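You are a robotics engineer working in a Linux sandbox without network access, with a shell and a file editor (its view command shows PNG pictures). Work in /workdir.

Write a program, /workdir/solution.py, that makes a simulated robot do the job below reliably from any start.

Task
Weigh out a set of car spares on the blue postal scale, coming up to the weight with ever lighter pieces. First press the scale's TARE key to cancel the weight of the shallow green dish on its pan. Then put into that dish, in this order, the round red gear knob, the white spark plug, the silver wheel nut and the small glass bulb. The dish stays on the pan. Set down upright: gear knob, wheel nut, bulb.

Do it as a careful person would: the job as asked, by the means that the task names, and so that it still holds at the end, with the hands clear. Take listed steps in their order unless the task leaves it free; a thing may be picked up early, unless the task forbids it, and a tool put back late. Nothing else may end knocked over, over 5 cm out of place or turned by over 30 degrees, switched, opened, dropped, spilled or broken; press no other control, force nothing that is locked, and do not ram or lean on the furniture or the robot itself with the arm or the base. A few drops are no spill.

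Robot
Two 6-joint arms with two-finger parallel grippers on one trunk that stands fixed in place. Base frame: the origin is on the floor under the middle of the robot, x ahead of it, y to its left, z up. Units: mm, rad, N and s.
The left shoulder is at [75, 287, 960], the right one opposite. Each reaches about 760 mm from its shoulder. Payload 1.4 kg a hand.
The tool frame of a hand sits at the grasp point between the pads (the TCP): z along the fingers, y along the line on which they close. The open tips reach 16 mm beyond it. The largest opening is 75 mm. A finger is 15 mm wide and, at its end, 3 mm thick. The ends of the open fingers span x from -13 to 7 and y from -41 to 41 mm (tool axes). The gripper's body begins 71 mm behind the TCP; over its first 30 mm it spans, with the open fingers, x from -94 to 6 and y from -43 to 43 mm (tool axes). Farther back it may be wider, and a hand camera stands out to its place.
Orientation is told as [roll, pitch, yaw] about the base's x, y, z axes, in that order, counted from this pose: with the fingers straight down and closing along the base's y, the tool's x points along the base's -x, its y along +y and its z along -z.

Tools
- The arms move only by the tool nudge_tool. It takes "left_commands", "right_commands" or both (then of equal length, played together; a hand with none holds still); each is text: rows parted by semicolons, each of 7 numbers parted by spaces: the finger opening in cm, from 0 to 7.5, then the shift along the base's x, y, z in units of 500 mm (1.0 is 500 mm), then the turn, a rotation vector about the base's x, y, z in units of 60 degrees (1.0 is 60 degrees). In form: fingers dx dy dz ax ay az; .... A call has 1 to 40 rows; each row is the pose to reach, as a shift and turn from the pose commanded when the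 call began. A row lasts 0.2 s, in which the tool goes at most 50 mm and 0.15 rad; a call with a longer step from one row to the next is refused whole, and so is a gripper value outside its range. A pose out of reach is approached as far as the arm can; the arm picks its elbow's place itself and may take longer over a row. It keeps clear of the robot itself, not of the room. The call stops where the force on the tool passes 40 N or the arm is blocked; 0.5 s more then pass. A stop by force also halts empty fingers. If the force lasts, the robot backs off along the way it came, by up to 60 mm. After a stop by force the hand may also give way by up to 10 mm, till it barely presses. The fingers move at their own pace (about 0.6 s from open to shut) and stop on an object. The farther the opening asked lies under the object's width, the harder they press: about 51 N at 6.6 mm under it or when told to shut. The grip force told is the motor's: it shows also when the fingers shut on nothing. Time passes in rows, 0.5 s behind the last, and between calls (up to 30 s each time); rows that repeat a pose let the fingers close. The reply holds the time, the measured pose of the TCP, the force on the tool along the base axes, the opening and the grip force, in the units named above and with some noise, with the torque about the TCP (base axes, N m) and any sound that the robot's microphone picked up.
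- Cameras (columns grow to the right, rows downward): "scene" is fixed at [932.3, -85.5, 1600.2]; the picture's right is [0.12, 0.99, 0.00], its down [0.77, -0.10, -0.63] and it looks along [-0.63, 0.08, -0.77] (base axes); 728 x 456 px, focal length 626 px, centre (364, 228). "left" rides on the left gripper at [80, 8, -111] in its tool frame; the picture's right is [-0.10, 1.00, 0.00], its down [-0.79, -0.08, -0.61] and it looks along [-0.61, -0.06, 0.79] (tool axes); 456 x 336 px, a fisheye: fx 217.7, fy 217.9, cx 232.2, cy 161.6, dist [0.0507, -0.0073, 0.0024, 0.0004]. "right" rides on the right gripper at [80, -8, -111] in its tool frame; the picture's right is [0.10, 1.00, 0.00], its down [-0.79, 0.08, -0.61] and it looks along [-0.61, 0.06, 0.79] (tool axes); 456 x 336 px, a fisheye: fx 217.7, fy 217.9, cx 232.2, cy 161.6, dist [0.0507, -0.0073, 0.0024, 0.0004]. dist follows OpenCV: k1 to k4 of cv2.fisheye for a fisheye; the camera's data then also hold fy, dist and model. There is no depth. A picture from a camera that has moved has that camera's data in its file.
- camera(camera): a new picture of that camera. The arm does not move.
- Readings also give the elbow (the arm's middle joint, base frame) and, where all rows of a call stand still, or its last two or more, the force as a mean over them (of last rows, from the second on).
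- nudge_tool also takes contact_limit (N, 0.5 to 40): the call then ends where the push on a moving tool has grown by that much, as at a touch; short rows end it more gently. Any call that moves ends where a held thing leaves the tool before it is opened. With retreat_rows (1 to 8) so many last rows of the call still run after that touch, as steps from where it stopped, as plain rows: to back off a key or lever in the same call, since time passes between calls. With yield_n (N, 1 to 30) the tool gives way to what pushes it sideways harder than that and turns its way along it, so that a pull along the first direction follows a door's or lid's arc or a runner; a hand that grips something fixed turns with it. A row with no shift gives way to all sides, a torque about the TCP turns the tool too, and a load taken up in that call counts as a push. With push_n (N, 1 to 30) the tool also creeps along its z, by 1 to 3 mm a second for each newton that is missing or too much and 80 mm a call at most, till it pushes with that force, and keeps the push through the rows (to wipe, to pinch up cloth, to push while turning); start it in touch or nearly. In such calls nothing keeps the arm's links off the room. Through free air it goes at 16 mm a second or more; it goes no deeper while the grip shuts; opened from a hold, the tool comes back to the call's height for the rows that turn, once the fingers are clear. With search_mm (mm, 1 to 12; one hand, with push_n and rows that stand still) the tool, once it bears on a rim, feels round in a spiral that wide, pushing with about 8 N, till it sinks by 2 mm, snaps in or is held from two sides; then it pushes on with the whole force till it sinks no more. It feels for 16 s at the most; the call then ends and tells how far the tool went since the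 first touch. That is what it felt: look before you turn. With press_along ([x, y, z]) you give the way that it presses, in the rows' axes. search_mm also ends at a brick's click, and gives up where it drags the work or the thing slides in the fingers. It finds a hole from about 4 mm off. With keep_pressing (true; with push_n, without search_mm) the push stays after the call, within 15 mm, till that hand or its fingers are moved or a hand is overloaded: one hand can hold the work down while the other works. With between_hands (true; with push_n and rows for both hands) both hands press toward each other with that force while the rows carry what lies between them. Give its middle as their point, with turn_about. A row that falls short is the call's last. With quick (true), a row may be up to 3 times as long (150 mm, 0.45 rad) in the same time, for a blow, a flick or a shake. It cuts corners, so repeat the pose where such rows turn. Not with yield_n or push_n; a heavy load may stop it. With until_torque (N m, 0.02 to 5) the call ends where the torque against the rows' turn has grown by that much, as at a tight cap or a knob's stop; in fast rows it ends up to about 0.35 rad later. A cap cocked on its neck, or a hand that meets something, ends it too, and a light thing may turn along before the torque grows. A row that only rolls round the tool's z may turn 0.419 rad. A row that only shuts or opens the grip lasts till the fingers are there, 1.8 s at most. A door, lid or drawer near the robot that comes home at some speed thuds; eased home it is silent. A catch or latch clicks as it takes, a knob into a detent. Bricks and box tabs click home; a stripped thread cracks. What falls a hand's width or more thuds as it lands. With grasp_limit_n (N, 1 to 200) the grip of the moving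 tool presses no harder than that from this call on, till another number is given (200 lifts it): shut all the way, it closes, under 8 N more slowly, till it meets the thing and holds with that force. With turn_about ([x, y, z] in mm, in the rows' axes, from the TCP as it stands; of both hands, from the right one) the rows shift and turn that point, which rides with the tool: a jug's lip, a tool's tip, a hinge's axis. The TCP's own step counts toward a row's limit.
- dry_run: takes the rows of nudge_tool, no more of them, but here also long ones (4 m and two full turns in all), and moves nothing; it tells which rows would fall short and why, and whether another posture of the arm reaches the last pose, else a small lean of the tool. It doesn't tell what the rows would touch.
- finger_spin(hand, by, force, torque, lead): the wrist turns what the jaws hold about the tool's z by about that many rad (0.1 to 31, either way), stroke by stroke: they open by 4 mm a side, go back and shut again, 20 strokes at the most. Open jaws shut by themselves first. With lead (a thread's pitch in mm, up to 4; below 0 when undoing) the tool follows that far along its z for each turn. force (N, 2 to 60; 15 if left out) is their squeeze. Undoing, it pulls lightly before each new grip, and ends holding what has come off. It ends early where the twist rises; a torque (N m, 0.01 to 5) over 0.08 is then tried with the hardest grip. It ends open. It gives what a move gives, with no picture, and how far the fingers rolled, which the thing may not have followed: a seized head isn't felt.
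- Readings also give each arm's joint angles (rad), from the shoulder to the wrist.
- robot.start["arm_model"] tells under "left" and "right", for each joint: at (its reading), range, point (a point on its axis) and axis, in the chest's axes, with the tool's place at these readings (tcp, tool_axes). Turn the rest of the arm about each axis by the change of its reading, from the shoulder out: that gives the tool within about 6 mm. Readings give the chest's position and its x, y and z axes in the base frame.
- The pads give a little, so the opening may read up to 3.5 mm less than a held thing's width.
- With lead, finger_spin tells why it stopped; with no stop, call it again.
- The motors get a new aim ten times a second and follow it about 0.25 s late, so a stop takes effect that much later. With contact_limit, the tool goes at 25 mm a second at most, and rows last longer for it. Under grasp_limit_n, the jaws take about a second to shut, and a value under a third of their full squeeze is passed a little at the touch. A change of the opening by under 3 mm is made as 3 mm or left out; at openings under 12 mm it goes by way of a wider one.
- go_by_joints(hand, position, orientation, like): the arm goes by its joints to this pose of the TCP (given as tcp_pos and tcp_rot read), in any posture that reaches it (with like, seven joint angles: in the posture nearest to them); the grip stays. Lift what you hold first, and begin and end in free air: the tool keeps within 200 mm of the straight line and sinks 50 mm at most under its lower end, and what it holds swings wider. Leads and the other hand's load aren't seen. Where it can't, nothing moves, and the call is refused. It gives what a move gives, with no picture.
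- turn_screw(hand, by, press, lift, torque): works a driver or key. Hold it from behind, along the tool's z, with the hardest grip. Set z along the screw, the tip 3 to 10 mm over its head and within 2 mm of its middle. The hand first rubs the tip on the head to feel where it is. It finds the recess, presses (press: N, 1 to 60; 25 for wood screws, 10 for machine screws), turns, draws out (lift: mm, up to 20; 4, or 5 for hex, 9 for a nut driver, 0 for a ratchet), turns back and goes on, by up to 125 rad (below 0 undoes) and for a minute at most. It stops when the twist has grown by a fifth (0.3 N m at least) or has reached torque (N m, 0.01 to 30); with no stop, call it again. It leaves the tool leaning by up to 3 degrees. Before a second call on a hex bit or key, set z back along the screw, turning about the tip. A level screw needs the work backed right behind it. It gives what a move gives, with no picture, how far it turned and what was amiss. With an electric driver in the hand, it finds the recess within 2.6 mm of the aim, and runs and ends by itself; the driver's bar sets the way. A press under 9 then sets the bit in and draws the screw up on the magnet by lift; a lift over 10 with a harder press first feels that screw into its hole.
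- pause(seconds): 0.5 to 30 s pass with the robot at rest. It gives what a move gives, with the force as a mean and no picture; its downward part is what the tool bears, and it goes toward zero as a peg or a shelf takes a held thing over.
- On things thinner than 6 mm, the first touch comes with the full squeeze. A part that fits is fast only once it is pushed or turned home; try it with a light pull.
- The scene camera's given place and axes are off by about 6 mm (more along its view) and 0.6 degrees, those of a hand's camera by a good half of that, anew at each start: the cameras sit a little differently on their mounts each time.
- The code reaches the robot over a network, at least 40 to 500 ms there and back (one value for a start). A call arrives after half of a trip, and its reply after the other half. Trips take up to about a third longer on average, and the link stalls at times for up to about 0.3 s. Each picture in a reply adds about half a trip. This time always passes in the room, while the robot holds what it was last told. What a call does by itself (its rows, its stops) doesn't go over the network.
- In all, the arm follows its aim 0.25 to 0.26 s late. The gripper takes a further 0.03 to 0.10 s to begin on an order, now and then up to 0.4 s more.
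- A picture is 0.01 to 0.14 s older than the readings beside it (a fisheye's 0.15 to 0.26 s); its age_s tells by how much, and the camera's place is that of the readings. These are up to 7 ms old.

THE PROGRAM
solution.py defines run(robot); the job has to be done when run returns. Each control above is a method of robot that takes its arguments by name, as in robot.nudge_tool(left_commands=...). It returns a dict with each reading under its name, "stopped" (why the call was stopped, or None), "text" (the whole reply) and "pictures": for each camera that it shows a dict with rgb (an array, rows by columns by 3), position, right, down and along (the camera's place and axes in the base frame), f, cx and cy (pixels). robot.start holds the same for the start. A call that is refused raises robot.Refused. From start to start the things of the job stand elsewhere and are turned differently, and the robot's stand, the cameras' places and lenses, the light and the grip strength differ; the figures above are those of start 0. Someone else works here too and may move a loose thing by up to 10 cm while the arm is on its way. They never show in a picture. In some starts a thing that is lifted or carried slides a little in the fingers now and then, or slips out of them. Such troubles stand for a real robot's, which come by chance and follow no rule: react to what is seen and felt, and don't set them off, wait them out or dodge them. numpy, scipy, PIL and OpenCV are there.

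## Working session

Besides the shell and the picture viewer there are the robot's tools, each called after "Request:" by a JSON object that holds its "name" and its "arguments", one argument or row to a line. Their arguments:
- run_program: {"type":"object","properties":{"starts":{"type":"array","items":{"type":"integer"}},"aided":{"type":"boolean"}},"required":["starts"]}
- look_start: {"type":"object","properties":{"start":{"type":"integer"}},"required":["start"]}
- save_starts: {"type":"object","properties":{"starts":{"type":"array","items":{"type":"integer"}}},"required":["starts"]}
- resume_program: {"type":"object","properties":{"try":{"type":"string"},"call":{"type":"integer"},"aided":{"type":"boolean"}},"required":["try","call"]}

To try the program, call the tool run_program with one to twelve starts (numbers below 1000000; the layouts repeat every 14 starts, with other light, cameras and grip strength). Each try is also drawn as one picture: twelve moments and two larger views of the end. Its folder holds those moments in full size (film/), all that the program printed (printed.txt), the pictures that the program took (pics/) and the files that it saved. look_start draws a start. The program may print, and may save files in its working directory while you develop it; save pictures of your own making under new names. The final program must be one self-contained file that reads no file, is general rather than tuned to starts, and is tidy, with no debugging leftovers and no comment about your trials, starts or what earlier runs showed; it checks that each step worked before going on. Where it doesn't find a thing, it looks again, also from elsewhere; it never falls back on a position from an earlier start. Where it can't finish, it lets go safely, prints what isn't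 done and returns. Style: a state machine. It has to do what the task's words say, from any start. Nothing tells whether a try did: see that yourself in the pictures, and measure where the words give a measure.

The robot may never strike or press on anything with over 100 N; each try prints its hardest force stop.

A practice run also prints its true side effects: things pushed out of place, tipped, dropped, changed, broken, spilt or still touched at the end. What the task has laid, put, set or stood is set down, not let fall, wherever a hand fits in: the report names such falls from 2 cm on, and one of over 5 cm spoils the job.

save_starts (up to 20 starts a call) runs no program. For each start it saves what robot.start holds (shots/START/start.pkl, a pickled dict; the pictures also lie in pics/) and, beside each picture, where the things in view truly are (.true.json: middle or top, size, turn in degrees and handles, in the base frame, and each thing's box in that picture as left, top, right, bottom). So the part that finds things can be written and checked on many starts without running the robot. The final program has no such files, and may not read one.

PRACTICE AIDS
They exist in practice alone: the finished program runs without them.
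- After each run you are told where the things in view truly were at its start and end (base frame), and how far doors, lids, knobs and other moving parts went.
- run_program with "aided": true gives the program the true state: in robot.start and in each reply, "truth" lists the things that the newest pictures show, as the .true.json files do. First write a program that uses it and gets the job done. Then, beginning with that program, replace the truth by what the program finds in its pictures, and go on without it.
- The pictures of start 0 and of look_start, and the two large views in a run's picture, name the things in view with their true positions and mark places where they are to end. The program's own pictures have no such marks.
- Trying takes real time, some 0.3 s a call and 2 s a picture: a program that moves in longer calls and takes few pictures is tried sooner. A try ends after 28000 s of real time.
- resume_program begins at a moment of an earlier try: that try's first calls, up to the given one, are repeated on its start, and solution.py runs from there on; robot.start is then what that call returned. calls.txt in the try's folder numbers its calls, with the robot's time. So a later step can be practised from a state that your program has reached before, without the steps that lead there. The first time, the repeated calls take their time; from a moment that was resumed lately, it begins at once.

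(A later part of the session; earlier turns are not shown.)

```bash
cd /workdir && wc -l src/*.py && cat src/a_shapes.py src/b_vision.py
```

```text
  211 src/a_shapes.py
  450 src/b_vision.py
   87 src/b_world.py
  291 src/c_arm.py
  317 src/d_plan.py
  356 src/e_job.py
 1712 total
"""Tare the postal scale, then set knob, plug, nut and bulb into the dish on its pan.

Units are mm, rad and N. A thing's own z is its axis; lying things have it level.
"""
from collections import Counter
from dataclasses import dataclass, replace
from functools import partial
from itertools import product

import cv2
import numpy as np
from scipy.spatial.distance import cdist
from scipy.spatial.transform import Rotation

DEG = np.pi / 180
UP = np.array([0.0, 0.0, 1.0])
TOOL_DOWN = np.diag([-1.0, 1.0, -1.0])
TABLE = 780.0


# ---------------------------------------------------------------- geometry

def turn(vector):
    return Rotation.from_rotvec(vector).as_matrix()


def turn_vector(matrix):
    return Rotation.from_matrix(matrix).as_rotvec()


def turn_about(axis, angle):
    return turn(np.multiply.outer(angle, axis))


def attitude(yaw, tilt=0.0):
    """Axes of a thing whose own z is tilted from the vertical toward yaw."""
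    return turn_about(UP, yaw) @ turn_about([0.0, 1.0, 0.0], tilt)


def tool_axes(heading, lean, roll=0.0):
    """Axes of a hand whose fingers lean from straight down toward heading, and to its left."""
    return attitude(heading) @ turn_about([1.0, 0.0, 0.0], roll) @ attitude(0.0, -lean) @ TOOL_DOWN


def norm(v):
    return np.linalg.norm(v, axis=-1)


def unit(v):
    return v / (norm(v)[..., None] + 1e-12)


def bearing(v):
    return np.arctan2(v[..., 1], v[..., 0])


def tilt_of(axes):
    return np.arccos(np.clip(axes[..., 2], -1, 1))


def wrap(angle):
    return (angle + np.pi) % (2 * np.pi) - np.pi


def ramp(value, zero, one):
    return np.clip((value - zero) / (one - zero), 0, 1)


def grid(*axes):
    """All combinations of the values, as one flat array for each axis."""
    return [a.ravel() for a in np.meshgrid(*axes, indexing="ij")]


def lathe(profile, sides=20):
    angles = np.arange(sides) * 2 * np.pi / sides
    return np.array([[r * np.cos(a), r * np.sin(a), z] for z, r in profile for a in angles])


def slab(x, y, half_x, half_y, heights, corner=0.5):
    points = []
    for quarter, (sx, sy) in enumerate(((1, 1), (-1, 1), (-1, -1), (1, -1))):
        for a in np.linspace(quarter, quarter + 1, 4) * np.pi / 2:
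            points += [[x + sx * (half_x - corner) + corner * np.cos(a),
                        y + sy * (half_y - corner) + corner * np.sin(a), z] for z in heights]
    return np.array(points)


def around(z, radius, degrees):
    return np.array([radius * np.cos(degrees * DEG), radius * np.sin(degrees * DEG), z])


def ring(z, radius, sides, slope=0.0):
    """The edges round a body at one height: their ends, and the normals of both faces."""
    step = 360 // sides
    return [(around(z, radius, a), around(z, radius, a + step), around(0, 1, a + step / 2),
             around(slope, 1, a + step / 2)) for a in range(0, 360, step)]


def ribs(low, high, sides):
    """Likewise the edges along a body, between two (z, radius) pairs."""
    step, slope = 360 // sides, (low[1] - high[1]) / (high[0] - low[0])
    return [(around(*low, a), around(*high, a), around(slope, 1, a - step / 2),
             around(slope, 1, a + step / 2)) for a in range(0, 360, step)]


def dashes(edges):
    """The edges, cut into short lengths."""
    cut = []
    for start, end, *normals in edges:
        marks = np.linspace(start, end, round(norm(end - start) / 1.5) + 1)
        cut += [(a, b, *normals) for a, b in zip(marks, marks[1:])]
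    return np.reshape(cut, (-1, 4, 3)).transpose(1, 0, 2)


@dataclass(eq=False)
class Pose:
    p: np.ndarray
    R: np.ndarray

    def place(self, points):
        return np.asarray(points, float) @ self.R.T + self.p

    def local(self, points):
        return (np.asarray(points, float) - self.p) @ self.R

    def times(self, other):
        return Pose(self.place(other.p), self.R @ other.R)

    def inverse(self):
        return Pose(-self.p @ self.R, self.R.T)

    def shifted(self, shift):
        return Pose(self.p + shift, self.R)


# ---------------------------------------------------------------- the things

@dataclass(eq=False)
class Kind:
    """A spare part, measured from the point at which it is gripped."""
    name: str
    pieces: list      # (colour, convex point set) for fitting its outline
    creases: list     # the edges that show within the outline
    probes: list      # (z, radius, colour) of the cross-sections that tell it from others
    ends: tuple       # z of its two ends
    balls: list       # (z, radius) of spheres that enclose it
    rests: list       # (tilt, height) of the ways it rests; the first is the right way up
    width: float      # between the pads
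    force: float      # of the grip
    berth: float = 0  # the added room that it is given, if it topples easily

    @property
    def points(self):
        return np.vstack([points for _, points in self.pieces])

    def spheres(self, pose):
        """Rows of x, y, z and radius."""
        z, radius = np.transpose(self.balls)
        return np.c_[pose.place(np.outer(z, UP)), radius]

    def rest(self, pose):
        """The way of resting that this pose is nearest to."""
        return min(self.rests, key=lambda rest: abs(rest[0] - tilt_of(pose.R[:, 2])))

    def yaw(self, pose):
        return bearing(pose.R[:, 2 if self.rest(pose)[0] else 0])

    def right_way_up(self, pose):
        return self.rest(pose) is self.rests[0]


KNOB = Kind(
    "gear knob",
    [("red", lathe([(-30, 10.4), (-12, 10.8)])),
     ("red", lathe([(-17, 11.8), (-8, 20), (-4, 21.4), (0, 21.9), (4, 21.5), (8, 20.1),
                    (12, 17), (15, 11.6), (17, 5.5), (18.2, 0.5)], 28))],
    [], [], (-30, 18), [(-22, 12), (-1, 22)], [(0, 30), (68 * DEG, 21.5)], 43, 20, 8)
PLUG = Kind(
    "spark plug",
    [("pale", lathe([(-52.5, 2.7), (-42.5, 2.7)])), ("pale", lathe([(-42.5, 4.5), (-7.5, 6)])),
     ("pale", lathe([(-7.5, 9), (7.5, 9)], 6)), ("pale", lathe([(7.5, 6.5), (29.5, 6.5)]))],
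    ribs((-7.5, 9), (7.5, 9), 6) + ring(-7.5, 9, 6) + ring(7.5, 9, 6) + ring(29.5, 6.5, 12)
    + ring(-42.5, 4.5, 12),
    [(-37, 4.7, "white"), (-25, 5.2, "white"), (-13, 5.8, "white"), (0, 9, "metal"),
     (14, 6.5, "metal"), (24, 6.5, "metal")],
    (-52.5, 29.5), [(-47, 6), (-33, 6), (-17, 7), (0, 9), (12, 8), (23, 8)],
    [(90 * DEG, 9)], 15.6, 20)
NUT = Kind(
    "wheel nut",
    [("metal", lathe([(-9, 11.5), (5.4, 11.5)], 6)), ("metal", lathe([(5.4, 11.5), (7, 10.3)], 6)),
     ("metal", lathe([(7, 9), (17, 5.4)]))],
    ribs((-9, 11.5), (5.4, 11.5), 6) + ring(-9, 11.5, 6, -99) + ring(5.4, 11.5, 6, 0.6)
    + ring(7, 10.3, 6, 0.5) + ribs((8.5, 8.5), (16, 5.8), 12) + ring(17, 5.4, 12, 99),
    [(8, 11.5, "metal"), (14, 9, "metal")],
    (-9, 17), [(0, 12), (9, 9)], [(0, 9), (90 * DEG, 10)], 20, 15)
BULB = Kind(
    "bulb",
    [("brass", lathe([(-28, 7.3), (-11, 7.3)])),
     ("pale", lathe([(-11, 5), (-9, 7), (-7, 8.3), (-4, 9.6), (-1, 10.2), (3, 10.2), (7, 9.5),
                     (11, 7.9), (14, 5.8), (16.5, 3.2), (18, 0.5)]))],
    ring(-28, 7.3, 12) + ring(-11, 7.3, 12),
    [(-24, 7.3, "brass"), (-16, 7.3, "brass"), (-2, 10, "pale"), (9, 9, "pale")],
    (-28, 18), [(-21, 9), (-4, 11), (8, 10.5)], [(90 * DEG, 10.5)], 20, 8)
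SPARES = [KNOB, PLUG, NUT, BULB]

# The scale, from the middle of the dish's floor, with x pointing away from its keys.
DECK, PAN, DISH_FLOOR = TABLE + 24, TABLE + 36, TABLE + 40
DISH = ("green", slab(0, 0, 84.8, 59.9, (-4, 8), 4.3))
DISPLAY = ("dark", slab(-115.6, 25.4, 13.1, 43.1, (DECK - DISH_FLOOR,)))
TARE_KEY = np.array([-114.5, -55.0, -9.0])
ZERO_TEXT = 47      # "0 g" is shorter than this on the display, and the dish's weight is longer


# ---------------------------------------------------------------- pictures

def sample(image, pixels):
    """Values of an image at fractional pixels; zero outside it."""
    flat = np.clip(pixels, -9, 9999).reshape(-1, 2).astype(np.float32)
    rows = np.resize(flat, (len(flat) // 1024 + 1, 1024, 2))
    values = cv2.remap(image, rows, None, cv2.INTER_LINEAR)
    return values.reshape(-1, *image.shape[2:])[:len(flat)].reshape(
        pixels.shape[:-1] + image.shape[2:])


def colour_maps(rgb):
    """How much each pixel looks like each material, from 0 to 1."""
    smooth = cv2.GaussianBlur(rgb, (0, 0), 0.6) + 5
    red, green, blue = np.log(smooth).transpose(2, 0, 1)
    a, b = red - green, green - blue
    woody = (a > 0.1) & (a < 0.36) & (b > 0.2) & (b < 0.55) & (red > 4.5)
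    wood_a, wood_b = (np.median(a[woody]), np.median(b[woody])) if woody.any() else (0.23, 0.36)
    warmth = (a + b) / (wood_a + wood_b)
    wood_light = np.percentile(green[woody], 40) if woody.any() else 5.0
    dent = cv2.morphologyEx(red, cv2.MORPH_BLACKHAT, np.ones((7, 7), np.uint8))
    maps = {
        "green": ramp(-a, 0.06, 0.2) * ramp(b, -0.02, 0.08),
        "red": ramp(a - b, 0.12, 0.35) * ramp(a, 0.4, 0.7),
        "brass": ramp(b - wood_b, 0.15, 0.45) * ramp(a - b, 0.0, -0.2),
        "dark": ramp(red - wood_light, -0.9, -1.7),
        "lit": ramp(blue - red, 0.08, 0.2) * ramp(green - wood_light, -0.5, -0.1),
    }
    maps["pale"] = ramp(warmth, 0.75, 0.45) * (1 - maps["green"])
    maps["white"] = maps["pale"] * ramp(blue - wood_light, -1.0, -0.5)
    maps["metal"] = np.maximum(maps["pale"], ramp(dent, 0.25, 0.7)) * (1 - maps["red"])
    maps["ground"] = np.maximum(maps["green"], ramp(warmth, 0.4, 0.7) * ramp(a - wood_a, 0.3, 0.17)
                                * ramp(b - wood_b, 0.4, 0.2))
    return {name: m.astype(np.float32) for name, m in maps.items()}


class View:
    """A picture, with its camera's pose and lens."""

    def __init__(self, picture):
        self.rgb = picture["rgb"].astype(np.float32)
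        axes = np.array([picture["right"], picture["down"], picture["along"]]).T
        self.pose = Pose(np.array(picture["position"], float),
                         Rotation.from_matrix(axes).as_matrix())
        self.focal = np.array([picture["f"], picture.get("fy", picture["f"])])
        self.centre = np.array([picture["cx"], picture["cy"]])
        self.fisheye = None
        self.free = np.zeros(self.rgb.shape[:2], np.float32)
        self.free[2:-2, 2:-2] = 1
        if picture.get("model") == "fisheye":
            self.fisheye = [*picture["dist"][::-1], 1.0]
            rows, columns = np.indices(self.free.shape)
            self.free[np.hypot(columns - self.centre[0], rows - self.centre[1]) > 225] = 0
        self.maps = colour_maps(self.rgb)

    def project(self, points, camera=None):
        seen = (camera or self.pose).local(points)
        if self.fisheye is None:
            return seen[..., :2] / np.maximum(seen[..., 2:], 1) * self.focal + self.centre
        angle = np.arctan2(norm(seen[..., :2]), seen[..., 2])
        radius = angle * np.polyval(self.fisheye, angle ** 2)
        return unit(seen[..., :2]) * radius[..., None] * self.focal + self.centre

    def rays(self, pixels):
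        flat = (np.asarray(pixels, float) - self.centre) / self.focal
        radius = norm(flat)
        angle = np.arctan(radius)
        for _ in range(0 if self.fisheye is None else 8):
            angle = radius / np.polyval(self.fisheye, angle ** 2)
        seen = np.concatenate([unit(flat) * np.sin(angle)[..., None], np.cos(angle)[..., None]], -1)
        return seen @ self.pose.R.T

    def on_level(self, pixels, height):
        rays = self.rays(pixels)
        return self.pose.p + rays * (height - self.pose.p[2]) / np.minimum(rays[..., 2:], -0.02)

    def look_up(self, colour, points, hidden):
        """How much the points have a colour, with a stand-in for those that are hidden."""
        pixels = self.project(points)
        return np.where(sample(self.free, pixels) > 0.9, sample(self.maps[colour], pixels), hidden)

    def visible(self, points):
        return sample(self.free, self.project(points)) > 0.9

    def cover(self, points, margin=2):
        """Mask of the pixels that a convex body hides."""
        mask = np.zeros(self.free.shape, np.uint8)
        corners = np.clip(self.project(points), -2000, 2000).round().astype(np.int32)
        cv2.fillConvexPoly(mask, cv2.convexHull(corners), 1)
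        return cv2.dilate(mask, np.ones((2 * margin + 1,) * 2, np.uint8)) > 0

    def hide(self, kind, pose, margin):
        for _, points in kind.pieces:
            self.free[self.cover(pose.place(points), margin)] = 0


# ---------------------------------------------------------------- finding things

def likeness(view, kind, centres, axes):
    """How well a kind of thing, at each centre and axis, explains the colours (0 to 1)."""
    distance = norm(centres - view.pose.p)[:, None]
    ray = (centres - view.pose.p) / distance
    across = unit(np.cross(axes, ray) + 1e-6)
    along = np.cross(ray, across)
    margin = 2 + 2 * distance / view.focal[0]
    inside, outside = [], []
    for z, radius, colour in kind.probes:
        middle = centres + z * axes
        inside.append(np.mean([view.look_up(colour, middle + k * radius * across, 0.5)
                               for k in (-0.25, 0, 0.25)], 0))
        outside += [middle + k * (radius + margin) * across for k in (-1, 1)]
    for sign, (z, radius) in ((-1, kind.balls[0]), (1, kind.balls[-1])):
        outside += [centres + z * axes + (radius + margin) * (
            sign * np.cos(a) * along + np.sin(a) * across) for a in np.arange(-2, 3) * 30 * DEG]
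    clear = view.look_up("ground", np.array(outside), 0.75)
    return (0.7 * np.mean(inside, 0) + 0.3 * np.min(inside, 0)) * clear.mean(0) ** 2


def search(view, kind, level, allowed):
    """The few likeliest poses, by colour, of a thing that rests on a level."""
    if kind is KNOB:
        return search_knob(view, level, allowed)
    tilt, height = kind.rests[0]
    z_key, _, colour = min(kind.probes, key=lambda probe: abs(probe[0] - (kind is NUT) * 14))
    step = 1 if view.fisheye is None else 2
    pixels = np.argwhere((view.maps[colour] * view.free)[::step, ::step] > 0.5)[:, ::-1] * step
    spots = view.on_level(pixels, level + height + z_key * np.cos(tilt))
    spots = spots[allowed(spots)]
    spots = spots[np.unique((spots[:, :2] // 3) @ [4096, 1], return_index=True)[1]]
    round_about = spots[:, None] + 26 * attitude(np.arange(8) * np.pi / 4)[:, :, 0]
    spots = spots[view.look_up("ground", round_about, 0.5).mean(1) > 0.3]
    if not len(spots):
        return []
    index, yaws = grid(np.arange(len(spots)), np.arange(0, 360 if tilt else 1, 10) * DEG)
    axes = attitude(yaws, tilt)[:, :, 2]
    centres = spots[index] - z_key * axes
    scores, found = likeness(view, kind, centres, axes), []
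    least = max(0.15, 0.6 * scores.max())
    while scores.max() > least and len(found) < 3:
        top = scores.argmax()
        nearby = (norm(centres - centres[top]) < 18) & (axes @ axes[top] > 0.5)
        alike = ramp(scores / scores[top], 0.85, 1) * nearby
< truncated lines 364-387 >
...:
    """A first guess of the dish's pose: the green patch that is most like its rim."""
    green = cv2.morphologyEx((view.maps["green"] > 0.5).astype(np.uint8), cv2.MORPH_OPEN,
                             np.ones((5, 5), np.uint8))
    best, least = None, 60.0
    for contour in cv2.findContours(green, cv2.RETR_EXTERNAL, cv2.CHAIN_APPROX_NONE)[0]:
        rim = view.on_level(contour[:, 0], DISH_FLOOR + 5)[:, :2].astype(np.float32)
        centre, size, angle = cv2.minAreaRect(rim)
        middle = np.array([*centre, DISH_FLOOR])
        misfit = abs(max(size) - 172) + abs(min(size) - 122)
        if misfit < least and allowed(middle):
            yaw = (angle + 90 * (size[1] > size[0])) * DEG
            yaw += np.pi * (abs(wrap(yaw - bearing(middle))) > np.pi / 2)
            best, least = Pose(middle, attitude(yaw)), misfit
    return best


# ---------------------------------------------------------------- fitting outlines

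def outline(view, camera, pieces, pose):
    """Points on a body's outline (in its own frame), their outward pixel normals and pieces."""
    middle = unit(np.vstack([pose.place(p) for _, p in pieces]).mean(0) - camera.p)
    facing = Pose(camera.p, attitude(bearing(middle), np.arccos(middle[2])))

    def flatten(points):
        seen = facing.local(pose.place(points))
        return (300 * seen[:, :2] / np.maximum(seen[:, 2:], 1)).astype(np.float32)

    loops = [p[cv2.convexHull(flatten(p), returnPoints=False)[:, 0]] for _, p in pieces]
    hulls = [flatten(loop) for loop in loops]
    found = []
    for k, loop in enumerate(loops):
        loop = np.vstack([loop, loop[:1]])
        pixels = view.project(pose.place(loop), camera)
        run = np.r_[0, np.cumsum(norm(np.diff(pixels, axis=0)) + 1e-6)]
        marks = np.arange(0.01, run[-1] - 0.02, max(1.5, run[-1] / 150))
        points, ahead = (np.stack([np.interp(at, run, column) for column in loop.T], 1)
                         for at in (marks, marks + 0.01))
        tangent = unit(view.project(pose.place(ahead), camera)
                       - view.project(pose.place(points), camera))
        bare = [all(cv2.pointPolygonTest(hull, point, True) < -1.5
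                    for j, hull in enumerate(hulls) if j != k)
                for point in flatten(points).tolist()]
        found.append(np.c_[points, tangent[:, 1], -tangent[:, 0], np.full(len(points), k)][bare])
    found = np.vstack(found)
    return found[:, :3], found[:, 3:5], found[:, 5].astype(int)


def find_edges(view, pixels, normals, colours, reach):
    """How far along each normal the body ends (px), and how clearly (0 to 1)."""
    offsets = np.arange(-reach - 3, reach + 3.1, 0.5)
    lines = pixels[:, None] + normals[:, None] * offsets[:, None]
    if reach > 2:
        body = np.zeros(lines.shape[:2], np.float32)
        for colour in set(colours):
            body[colours == colour] = sample(view.maps[colour], lines[colours == colour])
    else:
        rgb = sample(view.rgb, lines)
        behind = rgb[:, -3:].mean(1, keepdims=True)
        change = rgb - behind
        shade = np.sum(change * unit(behind), -1, keepdims=True)
        body = norm(change - 0.8 * shade * unit(behind)) / 30
    taps = np.arange(-5, 6) * 0.5
    kernel = -taps * np.exp(-taps ** 2 / 1.6)
    fall = cv2.filter2D(body, -1, kernel[None] / kernel[:5].sum())[:, 5:-5]
    favoured = fall[:, 1:-1] * (1 - 0.3 * (offsets[6:-6] / reach) ** 2)
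    rows, peak = np.arange(len(fall)), favoured.argmax(1) + 1
    before, top, after = (fall[rows, peak + k] for k in (-1, 0, 1))
    shift = 0.25 * (before - after) / np.minimum(before - 2 * top + after, -1e-6)
    shift = offsets[5:-5][peak] + np.clip(shift, -0.5, 0.5)
    near_edge = pixels[:, None] + normals[:, None] * (shift[:, None] + [-2, 0, 2])[..., None]
    valid = (sample(view.free, near_edge).min(1) > 0.9) & (np.abs(shift) < reach + 0.2)
    return shift, ramp(top, 0.1, 0.4) * valid


def fit_sighting(view, seen, poses, covariance, range_error):
    """Fit a state x, with this prior covariance, whose poses(x) are those of camera and body,
    to the pose at which the view shows the body. Returns the state and its covariance."""
    def misfit(x):
        camera, body = poses(x)
        shown = view.pose.times(camera.inverse()).times(body)
        stretch = norm(seen.p - view.pose.p) / norm(shown.p - view.pose.p) - 1
        return np.r_[(view.project(seen.p) - view.project(shown.p)) / 0.6, stretch / range_error,
                     turn_vector(seen.R @ shown.R.T)[2] / (2 * DEG)]

    state = np.zeros(len(covariance))
    for _ in range(3):
        slopes = np.transpose([misfit(state) - misfit(state + 1e-3 * e)
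                               for e in np.eye(len(state))]) / 1e-3
        gain = covariance @ slopes.T @ np.linalg.inv(slopes @ covariance @ slopes.T + np.eye(4))
        state = gain @ (misfit(state) + slopes @ state)
    return state, covariance - gain @ slopes @ covariance


def fit_outline(view, pieces, poses, covariance, reaches, start):
    """Likewise fit the state to the body's outline, seeking edges within ever fewer pixels.

    Also returns the share of the visible outline that was found.
    """
    size = len(covariance)
    spread = np.linalg.cholesky(covariance + 1e-12 * np.eye(size))
    colours = np.array([colour for colour, _ in pieces])
    state = np.linalg.solve(spread, start)

    def pixels_at(x, points):
        camera, body = poses(spread @ x)
        return view.project(body.place(points), camera)

    def pixel_slopes(points):
        return np.stack([pixels_at(state + 0.01 * e, points) - pixels_at(state, points)
                         for e in np.eye(size)], -1) / 0.01

    for reach in reaches:
        camera, body = poses(spread @ state)
        points, normals, piece = outline(view, camera, pieces, body)
        pixels = pixels_at(state, points)
        shift, clarity = find_edges(view, pixels, normals, colours[piece], reach)
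        if clarity.sum() < 5:
            return np.zeros(size), covariance, 0.0
        # Blur makes each piece look a little fatter or thinner, which is fitted along.
        slopes = np.c_[np.einsum("nk,nks->ns", normals, pixel_slopes(points)),
                       0.4 * np.eye(len(pieces))[piece]]
        prior = np.r_[state, np.zeros(len(pieces))]
        noise, step = max(0.35, reach / 5), np.zeros(len(prior))
        for leeway in (4, 3, 2, 2, 1.5, 1.5):
            misfit = shift - slopes @ step
            weight = clarity / (1 + (misfit / (leeway * noise)) ** 2) / noise ** 2
            weight *= min(1.0, 30 / clarity.sum())
            information = np.eye(len(prior)) + slopes.T @ (slopes * weight[:, None])
            step = np.linalg.solve(information, slopes.T @ (weight * shift) - prior)
        state += step[:size]
        in_view = sample(view.free, pixels) > 0.9
        share = np.sum(clarity * (np.abs(misfit) < 1)) / max(in_view.sum(), 0.2 * len(in_view))
    return spread @ state, spread @ np.linalg.inv(information)[:size, :size] @ spread.T, share


def refine(view, pieces, pose, spreads, reaches=(6, 4, 3, 2, 1.5, 1.5)):
    """Fit a body's pose, given how far it may shift and turn along and about each axis."""
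    def poses(x):
        return view.pose, Pose(pose.p + x[:3], turn(x[3:]) @ pose.R)

    covariance = np.diag(np.square(spreads))
    state, _, share = fit_outline(view, pieces, poses, covariance, reaches, np.zeros(6))
    return poses(state)[1], share


def fit_knob(view, ball):
    """Fit the knob, standing and fallen every way; returns the best pose and its score."""
    region = view.cover(ball + lathe([(-42, 18), (-18, 42), (18, 42), (42, 18)], 8)) * view.free
    red = cv2.morphologyEx(view.maps["red"], cv2.MORPH_CLOSE, np.ones((7, 7))) * region
    tilt, fits = KNOB.rests[1][0], []
    for R in (np.eye(3), *attitude(np.arange(0, 360, 15) * DEG, tilt)):
        pose, share = refine(view, KNOB.pieces, Pose(ball, R), [10] * 3 + [0.06] * 3)
        shape = region * np.any([view.cover(pose.place(p), 0) for _, p in KNOB.pieces], 0)
        score = share * np.minimum(shape, red).sum() / (np.maximum(shape, red).sum() + 1)
        if fits:
            R, score = attitude(bearing(pose.R[:, 2]), tilt), score * (0.95 if view.fisheye else 0.88)
        fits.append((Pose(pose.p, R), score))
    return max(fits, key=lambda fit: fit[1])


def edge_directions(view):
    """For each pixel: the doubled direction across its edge, scaled by the edge's clarity,
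    and a credit where the pixel is hidden."""
    down, right = np.gradient(cv2.GaussianBlur(np.log(view.rgb + 20), (0, 0), 0.5), axis=(0, 1))
    tensor = np.dstack([part.mean(2) for part in (right ** 2 - down ** 2, 2 * right * down,
                                                  right ** 2 + down ** 2)])
    tensor = cv2.GaussianBlur(tensor, (0, 0), 0.5)
    size = np.sqrt(tensor[..., 2]) + 1e-6
    scale = view.free / size / (cv2.dilate(size, np.ones((3, 3))) + 0.02)
    return np.dstack([tensor[..., :2] * scale[..., None], 0.25 * (1 - view.free)])


def match(view, kind, poses, reach, step):
    """Slide each pose about in the picture; returns the best and its score.

    What counts is that its edges run like the picture's, and in part that its colours are
    right: shiny things take theirs from all round.
    """
    directions = edge_directions(view)
    starts, ends, *faces = dashes(kind.creases)
    shifts = np.transpose(grid(*[np.arange(-reach, reach + 0.01, step)] * 2))
    best = (None, -1.0)
    for pose in poses:
        shown = np.any(np.sum((pose.local(view.pose.p) - starts) * faces, -1) > 0, 0)
        a, b = (view.project(pose.place(points[shown])) for points in (starts, ends))
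        pixels, normals = (a + b) / 2, (b - a)[:, ::-1] * [1, -1]
        if kind is not NUT:
            rim, outward, _ = outline(view, view.pose, kind.pieces, pose)
            pixels = np.vstack([pixels, view.project(pose.place(rim))])
            normals = np.vstack([normals, 1.5 * outward])
        angle, weight = 2 * bearing(normals), norm(normals) / norm(normals).sum()
        wanted = np.c_[np.cos(angle) * weight, np.sin(angle) * weight, weight]
        scores = np.einsum("snk,nk->s", sample(directions, pixels + shifts[:, None]), wanted)
        tops = np.argsort(-scores)[:40]
        centres = view.pose.p + norm(pose.p - view.pose.p) * view.rays(
            view.project(pose.p) + shifts[tops])
        scores = scores[tops] + 0.25 * likeness(view, kind, centres, pose.R[:, 2])
        if scores.max() > best[1]:
            best = (Pose(centres[scores.argmax()], pose.R), scores.max())
    return best


def match_thing(view, kind, near, yaws):
    """Fit a plug, nut or bulb that is near a pose, turned by about one of these angles."""
    def variants(pose, turns, stretches):
        return [Pose(view.pose.p + (pose.p - view.pose.p) * stretch, R @ pose.R)
                for stretch in stretches for R in attitude(np.array(turns) * DEG)]

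    pose, reach = near, 9 * view.focal[0] / max(100, norm(near.p - view.pose.p))
    for turns, stretches, *slides in ((yaws, (0.94, 1, 1.06), reach, 1),
                                      ((-6, -3, 0, 3, 6), (0.97, 1, 1.03), 2, 0.5),
                                      ((-1.5, 0, 1.5), (0.98, 1, 1.02), 1, 0.25)):
        pose, score = match(view, kind, variants(pose, turns, stretches), *slides)
    return pose, score


def fit_resting(view, kind, near, may_have_fallen):
    """The pose of a thing that rests near this one, and how well it fits."""
    if kind is KNOB:
        return fit_knob(view, near.p)
    if kind is not NUT:
        return match_thing(view, kind, near, range(-16, 17, 4))
    standing = Pose(near.p, near.R if near.R[2, 2] > 0.8 else np.eye(3))
    fits = [match_thing(view, NUT, standing, range(-24, 25, 12))]
    if may_have_fallen and norm(near.p - view.pose.p) < 300:
        lying = Pose(near.p, attitude(0.0, 90 * DEG) @ attitude(30 * DEG))
        fits.append(match_thing(view, NUT, lying, range(0, 360, 15)))
    return max(fits, key=lambda fit: fit[1] + 0.02 * fit[0].R[2, 2])


def fit_dish(view, dish, poses, covariance):
    """Fit a state, as in fit_sighting, to the outlines of the dish and the display."""
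    starts = [np.zeros(len(covariance)),
              fit_sighting(view, aim_at_green(view, dish), poses, covariance, 0.1)[0]]
    fits = [fit_outline(view, [DISH], poses, covariance, (24, 16, 10, 6, 4, 3), x) for x in starts]
    return fit_outline(view, [DISH, DISPLAY], poses, covariance, (3, 1.5, 1.5),
                       max(fits, key=lambda fit: fit[2])[0])


def find_fingertip(view, point):
    """The pixel at which a dark finger ends against a light ground near this point, or None."""
    corner = view.project(point).astype(int) - 16
    patch = view.rgb[corner[1]:corner[1] + 34, corner[0]:corner[0] + 32].max(2)
    patch = cv2.resize(patch, None, fx=4, fy=4, interpolation=cv2.INTER_CUBIC)
    dark, light = np.percentile(patch[-12:], 12), np.median(patch[:80])
    _, labels = cv2.connectedComponents((patch < (dark + light) / 2).astype(np.uint8))
    finger = np.bincount(labels[-1], labels[-1] > 0).argmax()
    rows, columns = np.nonzero(labels == finger)
    end, neck = rows < rows.min() + 8, rows < rows.min() + 24
    if not finger or light - dark < 50 or rows.min() < 8 or not 14 < np.ptp(columns[neck]) < 48:
        return None
    return corner + np.array([columns[end].mean(), rows.min() - 0.5]) / 4 - 0.375


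def locate_dish(view):
    """The dish's pose by the scene camera, or None."""
    guess = search_dish(view, lambda p: 200 < p[0] < 800 and abs(p[1]) < 500)
    if guess is None:
        return None
    dish, share = refine(view, [DISH], guess, [20, 20, 20, 0, 0, 0.1])
    return Pose(view.on_level(view.project(dish.p), DISH_FLOOR), dish.R) if share > 0.5 else None


def aim_at_green(view, dish):
    """The dish, swung about the camera onto the green patch that lies nearest to it."""
    expected = view.cover(dish.place(DISH[1]), 0) & (view.free > 0)
    _, patches = cv2.connectedComponents((view.maps["green"] > 0.5).astype(np.uint8))
    nearby = patches[view.cover(dish.place(DISH[1]), 30) & (view.free > 0)]
    if not nearby.any() or not expected.any():
        return dish
    green = (patches == np.bincount(nearby, nearby > 0).argmax()) & (view.free > 0)
    swing = turn(np.cross(*(unit(view.rays(np.argwhere(mask)[:, ::-1]).mean(0))
                            for mask in (expected, green))))
    return Pose(view.pose.p + swing @ (dish.p - view.pose.p), swing @ dish.R)


def read_display(view, dish):
    """How long the lit text on the display is (mm), or None if the display is hidden."""
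    x, y = np.meshgrid(np.arange(-125.0, -108), np.arange(-16.0, 68))
    points = dish.place(np.stack([x, y, np.full(x.shape, DECK - DISH_FLOOR)], -1))
    lit = np.flatnonzero(view.look_up("lit", points, 0).max(1) > 0.5)
    return int(np.ptp(lit)) if len(lit) and view.visible(points).mean() > 0.9 else None
```

```bash
cd /workdir && sed -n 148,180p src/b_vision.py && cat src/b_world.py src/c_arm.py
```

```text
def search_knob(view, level, allowed):
    """The likely places of the knob's ball: red patches of a size that suits this level."""
    red = cv2.morphologyEx((view.maps["red"] > 0.3).astype(np.uint8), cv2.MORPH_OPEN,
                           np.ones((3, 3), np.uint8))
    found = []
    for contour in cv2.findContours(red, cv2.RETR_EXTERNAL, cv2.CHAIN_APPROX_NONE)[0]:
        if len(contour) > 30:
            patch = cv2.drawContours(np.zeros_like(red), [contour], 0, 1, cv2.FILLED)
            depth = cv2.distanceTransform(patch, cv2.DIST_L2, 5)
            pixel = np.argwhere(depth > 0.7 * depth.max()).mean(0)[::-1]
            distance = view.focal[0] * np.sqrt(1500 / patch.sum())
            ball = view.pose.p + view.rays(pixel) * distance
            resting = view.on_level(pixel, level + 27)
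            if abs(ball[2] - resting[2]) < 14 + 0.16 * distance and allowed(resting):
                found.append(Pose(ball if view.fisheye else resting, np.eye(3)))
    return found


def search_dish(view, allowed):
    """A first guess of the dish's pose: the green patch that is most like its rim."""
    green = cv2.morphologyEx((view.maps["green"] > 0.5).astype(np.uint8), cv2.MORPH_OPEN,
                             np.ones((5, 5), np.uint8))
    best, least = None, 60.0
    for contour in cv2.findContours(green, cv2.RETR_EXTERNAL, cv2.CHAIN_APPROX_NONE)[0]:
        rim = view.on_level(contour[:, 0], DISH_FLOOR + 5)[:, :2].astype(np.float32)
        centre, size, angle = cv2.minAreaRect(rim)
        middle = np.array([*centre, DISH_FLOOR])
        misfit = abs(max(size) - 172) + abs(min(size) - 122)
        if misfit < least and allowed(middle):
            yaw = (angle + 90 * (size[1] > size[0])) * DEG
            yaw += np.pi * (abs(wrap(yaw - bearing(middle))) > np.pi / 2)


# ---------------------------------------------------------------- what is where

class Desk:
    """What is known of the scale and the spares, and how pictures add to it."""

    def __init__(self):
        self.dish = None
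        self.bare = None        # places where the table is free
        self.things = {}        # the pose of each spare that has been found, unless it is held
        self.upset = set()      # the spares that may have fallen, or fallen over
        self.misses = []        # (spare, place) where a closer look did not find it

    def level_at(self, points):
        """The height of what a thing at each of these places rests on."""
        x, y, _ = np.moveaxis(self.dish.local(points), -1, 0)
        return np.select([(abs(x) < 82) & (abs(y) < 57), (abs(x) < 86) & (abs(y) < 101),
                          (abs(x + 28) < 113) & (abs(y) < 86)], [DISH_FLOOR, PAN, DECK], TABLE)

    def at_rest(self, kind, seen):
        """A spare's pose, with the height and the tilt at which it rests there."""
        tilt, height = kind.rest(seen)
        place = np.r_[seen.p[:2], self.level_at(seen.p) + height]
        return Pose(place, attitude(kind.yaw(seen), tilt))

    def in_place(self, kind, pose):
        ends = pose.place(np.outer(kind.ends, UP))
        return kind.right_way_up(pose) and (self.level_at(ends) == DISH_FLOOR).all()

    def guesses(self, view, kind, level, near, reach):
        """Where the colours suggest a spare on a level."""
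        def allowed(points):
            x, y, _ = np.moveaxis(self.dish.local(points), -1, 0)
            in_front = self.level_at(view.on_level(view.project(points), PAN))
            return ((self.level_at(points) == level) & ((level >= PAN) | (in_front < PAN))
                    & (x > -210) & (x < (400 if kind in self.upset else 190)) & (abs(y) < 560)
                    & (near is None or norm((points - near)[..., :2]) < reach))

        return search(view, kind, level, allowed)

    def find(self, view, kind, near=None, reach=None):
        """Seek a spare, all over a view or within reach of a place.

        Returns the pose that the view shows and the one at which it must rest, or None.
        """
        known, upset = self.things.get(kind), kind in self.upset
        guesses = [known] if known and view.visible(known.p) else []
        for level in (TABLE, DISH_FLOOR, PAN, DECK)[:4 if upset else 2]:
            guesses += self.guesses(view, kind, level, near, reach)
        best, highest = None, 0.43 if view.fisheye else 0.39
        for guess in guesses:
            if known and min(known.R[2, 2], guess.R[2, 2]) > 0.8:
                guess = Pose(guess.p, known.R)
            seen, score = fit_resting(view, kind, guess, upset)
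            if known:
                score -= 0.06 * ramp(norm(guess.p - known.p), 15, 45)
            else:
                score -= 0.04 * sum(other is kind and norm(place - guess.p) < 25
                                    for other, place in self.misses)
            if score > highest:
                place = view.on_level(view.project(seen.p),
                                      self.level_at(guess.p) + kind.rest(seen)[1])
                best, highest = (seen, self.at_rest(kind, Pose(place, seen.R))), score
        print("fit", round(highest, 2) if best else None)
        return best

    def survey(self, view, kinds):
        """Bring what is known up to date by a view of the whole desk."""
        dish = locate_dish(view)
        if dish and (self.dish is None or norm(dish.p - self.dish.p) > 12):
            self.dish = dish
        if self.dish is None:
            return
        x, y = grid(np.arange(-170, 71, 40), np.arange(-360, 361, 60))
        spots = self.dish.place(np.c_[x, y, np.full(len(x), TABLE - DISH_FLOOR)])
        all_round = spots[:, None] + lathe([(0, 25), (0, 50)], 12)
        self.bare = spots[np.all((view.look_up("ground", all_round, 0) > 0.5)
                                 & (self.level_at(all_round) == TABLE), 1)]
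        for kind in (KNOB, BULB, PLUG, NUT):
            sighting, known = kind in kinds and self.find(view, kind), self.things.get(kind)
            if sighting:
                seen, pose = sighting
                view.hide(kind, seen, 2)
                # What a hand's camera has seen from close by is the more exact.
                if not known or norm(pose.p - known.p) > 15 or not kind.right_way_up(pose):
                    self.things[kind] = pose


# ---------------------------------------------------------------- the arms

OPEN = 75.0
FINGERTIP = np.array([4.5, 0, 15.5])
JOINTS = [0, 1, 3, 4, 5, 6]
JOINT_PLAY = np.array([4, 14, 9, 6, 5, 6]) / 1000   # by which friction makes a joint trail
# Sections of a finger: tool z, tool x of its back edge, thickness. Its front edge is at x = 7.
FINGER = np.array([(16, -2, 3), (12, -9, 3), (6, -12, 4.5), (-3, -18, 6), (-16, -28, 10),
                   (-30, -39, 16), (-45, -52, 22), (-60, -70, 25)])
# Spheres (x, y, z, radius) round the gripper's body, the wrist, and the camera on its stalk.
HAND_BODY = np.array([(x, y, -85, 24) for x in (-14, -76) for y in (-45, 0, 45)]
                     + [(-44, 0, -135, 42), (-44, 0, -190, 55), (20, 0, -125, 16),
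                        (55, 0, -125, 16), (92, 0, -117, 26)], float)


def finger_points(opening, side):
    return np.array([(x, side * (opening / 2 + out), z) for z, back, thick in FINGER
                     for x in (back, 7) for out in (0, thick)])


def hand_spheres(opening):
    fingers = [(x, side * (opening + thick) / 2, z, thick / 2) for z, back, thick in FINGER
               for x in (back + thick / 3, 7 - thick / 3) for side in (-1, 1)]
    return np.vstack([fingers, HAND_BODY])


class Hindered(Exception):
    """A step did not go as planned."""


class Arm:
    """One arm: its kinematics, its moves and its camera.

    Poses given to it and told by it are true ones. It learns from pictures of things at
    known places by how much its readings are off.
    """

    def __init__(self, robot, side):
        self.robot, self.side = robot, side
        start, model = robot.start, robot.start["arm_model"][side]
        chest = Pose(np.array(start["chest position"]), np.array(start["chest axes"]).T)
        self.home = np.array(model["at"])[JOINTS]
        self.low, self.high = np.array(model["range"])[JOINTS].T
        self.pivots = chest.place(np.array(model["point"])[JOINTS])
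        self.axes = unit(np.array(model["axis"])[JOINTS] @ chest.R.T)
        self.home_tool = chest.times(Pose(np.array(model["tcp"]), np.array(model["tool_axes"]).T))
        self.take(start)
        self.opening = OPEN
        self.lead = np.zeros(6)
        self.offset, self.twist = np.zeros(3), np.eye(3)
        self.doubt = np.diag(np.square([12, 12, 10, 4 * DEG, 4 * DEG, 4 * DEG, 1, 1, 1]))
        self.landmark, self.last_fix = None, self.read
        self.mount = self.read.inverse().times(View(start["pictures"][side]).pose)
        self.tip_rays = {-1: [], 1: []}

    def take(self, reply):
        side = self.side
        self.q = np.array(reply[side + "_joint angles"])[JOINTS]
        self.width = reply[side + "_gripper_width"]
        self.support = reply[side + "_force"][2]
        self.read = Pose(np.array(reply[side + "_tcp_pos"]), Rotation.from_euler(
            "xyz", reply[side + "_tcp_rot"]).as_matrix() @ TOOL_DOWN)

    @property
    def pose(self):
        return Pose(self.read.p + self.offset, self.read.R @ self.twist)

    def outward(self, points):
        """The bearing of points from the shoulder."""
        return bearing(points - self.pivots[0])

    def swing_direction(self, point):
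        """The way that a point goes when the shoulder alone raises it."""
        return unit(np.cross(point - self.pivots[1], attitude(self.outward(point))[:, 1]))

    # -- kinematics, for many joint vectors at once

    def forward(self, q):
        """True tool positions and axes, and the Jacobians."""
        R, shift = np.tile(np.eye(3), (len(q), 1, 1)), np.zeros((len(q), 3))
        pivots, axes = [], []
        for pivot, axis, angle in zip(self.pivots, self.axes, (q - self.home).T):
            pivots.append(R @ pivot + shift)
            axes.append(R @ axis)
            R = R @ turn_about(axis, angle)
            shift = pivots[-1] - R @ pivot
        p = R @ self.home_tool.p + shift
        columns = np.concatenate([np.cross(axes, p - np.array(pivots)), axes], -1)
        return p + self.offset, R @ (self.home_tool.R @ self.twist), columns.transpose(1, 2, 0)

    def inverse(self, p, R, wanted=True):
        """Joint vectors for these poses, and the room (rad) that each leaves to the limits."""
        q = np.tile(self.home, (len(p), 1))
        swing = self.outward(p - 100 * R[:, :, 2] - 44 * R[:, :, 0])
        heading = bearing(R[:, :, 1]) - np.pi / 2
        q[:, 0], q[:, 1:5], q[:, 5] = -swing, (0.9, 1.3, 0.4, np.pi / 2), wrap(heading - swing)
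        weights = np.array([1, 1, 1, 200, 200, 200.0])
        wrist = p - 150 * R[:, :, 2] - 44 * R[:, :, 0]
        miss, busy = np.ones(len(p)), np.flatnonzero(wanted & (norm(wrist - self.pivots[1]) < 620))
        for _ in range(16):
            if not len(busy):
                break
            at, axes, J = self.forward(q[busy])
            error = np.c_[p[busy] - at, turn_vector(R[busy] @ axes.transpose(0, 2, 1))] * weights
            miss[busy] = norm(error)
            Jt = J.transpose(0, 2, 1) * weights
            step = np.linalg.solve(Jt @ Jt.transpose(0, 2, 1) + 25 * np.eye(6),
                                   Jt @ error[..., None])[..., 0]
            step /= np.maximum(1, np.abs(step).max(1, keepdims=True) / 0.5)
            q[busy] = np.clip(q[busy] + step, self.low + [0, 0, 0.28, 0, 0, 0], self.high)
            busy = busy[(miss[busy] > 0.05) & (np.abs(step).max(1) > 1e-4)]
        room = np.minimum(q - self.low - [0, 0, 0.28, 0, 0, 0], self.high - q).min(1)
        return q, np.where(miss < 0.5, room, -1.0)

    def reaches(self, pose):
        return self.inverse(pose.p[None], pose.R[None])[1][0] > 0.07

    def joints_for(self, pose):
        q, room = self.inverse(pose.p[None], pose.R[None])
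        if room[0] < 0.02:
            raise Hindered(f"a pose is out of the {self.side} arm's reach")
        return q[0]

    # -- moves

    def nudge(self, rows, **options):
        text = ";".join(" ".join(f"{value:.6f}" for value in [self.opening / 10, *row])
                        for row in rows)
        reply = self.robot.nudge_tool(**{self.side + "_commands": text}, **options)
        self.take(reply)
        if reply["stopped"] or "out of reach" in reply["text"]:
            self.lead = np.zeros(6)
            raise Hindered(reply["stopped"] or f"the {self.side} arm fell short")

    def follow(self, waypoints, pace):
        """Go through these joint vectors at so many mm a row, leading each joint by its play."""
        aims, at, lead = [self.q + self.lead], self.q, self.lead
        for q in waypoints:
            lead = np.where(np.abs(q - at) > 0.001, np.sign(q - at) * JOINT_PLAY, lead)
            p, R, _ = self.forward(np.linspace(aims[-1], q + lead, 9))
            turns = norm(turn_vector(R[1:] @ R[:-1].transpose(0, 2, 1)))
            count = int(8 * max(norm(np.diff(p, axis=0)).max() / pace, turns.max() / 0.13)) + 1
            aims += list(np.linspace(aims[-1], q + lead, count + 1)[1:])
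            at = q
        p, R, _ = self.forward(np.array(aims + aims[-1:]))
        for first in range(0, len(p) - 1, 40):
            part = slice(first + 1, first + 41)
            self.nudge(np.c_[(p[part] - p[first]) / 500,
                             turn_vector(R[part] @ R[first].T) / (60 * DEG)])
        self.lead = np.clip(aims[-1] - self.q, -JOINT_PLAY, JOINT_PLAY)
        if self.support > 6.5 and self.pose.p[2] > p[-1, 2] + 5:
            raise Hindered(f"the {self.side} hand came down on something")

    def move(self, pose, pace=35.0, tolerance=12.0):
        """Move, and move again as long as the hand has not got there."""
        for _ in range(4):
            self.follow([self.joints_for(pose)], pace)
            if norm(self.pose.p - pose.p) < tolerance:
                return

    def swung(self, q, height):
        """These joint angles, with the shoulder turned so that the hand rises by this much."""
        slope = self.forward(q.reshape(-1, 6))[2][:, 2, 1]
        return q + np.eye(6)[1] * height / slope.reshape(*q.shape[:-1], 1)

    def steer(self, lead, rows):
        """Shift the joints' aims, in so many rows, till they lead by this much."""
        aims = np.linspace(self.q + self.lead, self.q + lead, rows + 1)
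        p, R, _ = self.forward(aims)
        steps = np.c_[(p - p[0]) / 500, turn_vector(R @ R[0].T) / (60 * DEG)]
        self.nudge(np.vstack([steps[1:], steps[-1]]))
        self.lead = aims[-1] - self.q

    def come_down(self, pose, heights):
        """Pass through the places from which swings down by these heights would end at the pose."""
        self.follow([self.swung(self.joints_for(pose), height) for height in heights], pace=12)

    def line_up(self, pose, height):
        """Come down to this height, and correct till a swing from there would end at the pose."""
        for _ in range(4):
            self.come_down(pose, [height])
            landing = self.swung(self.q, pose.p[2] - self.pose.p[2])
            if norm(self.forward(landing[None])[0][0] - pose.p) < 1.5:
                return

    def rise(self, height):
        """Swing the hand up by this much."""
        goal = self.read.p[2] + height
        for _ in range(5):
            if goal - self.read.p[2] > 6:
                self.follow([self.swung(self.q, goal - self.read.p[2])], pace=10)

    def touch_down(self, pose, spare):
        """Come to rest at this pose, or up to so many mm under it.

        The last of the way is gone with the shoulder alone, so that the hand can only lag
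        behind because it is held up, and not because a joint turns back and sticks.
        """
        self.line_up(pose, 12)
        lead = self.lead.copy()
        lead[1] = JOINT_PLAY[1]
        self.steer(self.swung(self.q, pose.p[2] + 1 - self.pose.p[2]) - self.q + lead, 5)
        while self.pose.p[2] > pose.p[2] - spare:
            height = self.read.p[2]
            self.steer(self.swung(self.q, -7) - self.q + self.lead, 3)
            if height - self.read.p[2] < 2.5:
                return self.steer(np.zeros(6), 1)
        raise Hindered("the hand met nothing to rest on")

    def rests_on(self, level):
        """Take note that the fingertips touch this level."""
        tips = np.vstack([finger_points(self.width, side)[:8] for side in (-1, 1)])
        excess = self.pose.place(tips)[:, 2].min() - level - 1
        if excess > 11:
            raise Hindered("a finger came down on something")
        doubt = self.doubt + np.diag([1, 1, 4] + [DEG ** 2] * 3 + [0] * 3)
        gain = doubt[2] / (doubt[2, 2] + 0.3)
        self.offset = self.offset - gain[:3] * excess
        self.doubt, self.last_fix = doubt - np.outer(gain, doubt[2]), self.read

    def press(self, force):
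        self.nudge(np.zeros((5, 6)), push_n=force, press_along=[0, 0, -1])
        self.lead = np.zeros(6)

    def check_hold(self):
        if self.width < 4:
            raise Hindered("the fingers have lost their hold")

    def set_fingers(self, opening, force=None):
        self.opening = opening
        options = {} if force is None else {"grasp_limit_n": force}
        self.nudge(np.zeros((3, 6)), **options)

    # -- seeing

    def look(self):
        view = View(self.robot.camera(camera=self.side)["pictures"][self.side])
        view.pose = self.mount
        if self.width > OPEN - 2:
            self.calibrate_mount(view)
            view.pose = self.mount
        for side in (-1, 1):
            finger = finger_points(self.width, side)
            for first in range(0, len(finger) - 4, 4):
                view.free[view.cover(finger[first:first + 8])] = 0
        view.free[int(view.project([0, 0, -52])[1]):] = 0
        view.pose = self.pose.times(self.mount)
        return view

    def calibrate_mount(self, view):
        """Shift the camera on its mount so that it sees the open fingertips where they are."""
        tips = {side: np.array([5.2, side * 39.2, 16]) for side in (-1, 1)}
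        weight, pull = np.eye(3) * 0.01, self.mount.p * 0.01
        for side, tip in tips.items():
            pixel = find_fingertip(view, tip)
            if pixel is not None and norm(pixel - view.project(tip)) < 13:
                self.tip_rays[side].append(view.rays(pixel))
            if self.tip_rays[side]:
                ray = unit(np.median(self.tip_rays[side], 0))
                across = np.eye(3) - np.outer(ray, ray)
                weight, pull = weight + across, pull + across @ tip
        self.mount = Pose(np.linalg.solve(weight, pull), self.mount.R)

    def fix(self, view, known, spreads, fit):
        """Correct the hand's pose, and a body's place and yaw, by a picture of the body.

        The spreads tell how well the body's place (mm) and yaw are known beforehand, and
        fit(poses, covariance) gives the correction. Returns the body's pose, or None.
        """
        way = norm(self.read.p - self.last_fix.p) + 120 * norm(
            turn_vector(self.read.R @ self.last_fix.R.T))
        doubt = self.doubt + np.diag(np.square(
            [0.6 + 0.025 * way] * 3 + [(0.1 + 0.004 * way) * DEG] * 3 + [0.1, 0.1, 0.001]))
        if self.landmark is not known:
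            doubt[6:], doubt[:, 6:] = 0, 0
            doubt[6:, 6:] = np.diag(np.square([spreads[0], spreads[0], spreads[1]]))
        hand = self.pose

        def poses(x):
            return (Pose(hand.p + x[:3], hand.R @ turn(x[3:6])).times(self.mount),
                    Pose(known.p + [x[6], x[7], 0], turn_about(UP, x[8]) @ known.R))

        state, doubt = fit(poses, doubt)
        if state is None:
            return None
        self.offset, self.twist = self.offset + state[:3], self.twist @ turn(state[3:6])
        view.pose, self.landmark = poses(state)
        self.doubt, self.last_fix = (doubt + doubt.T) / 2, self.read
        return self.landmark
```

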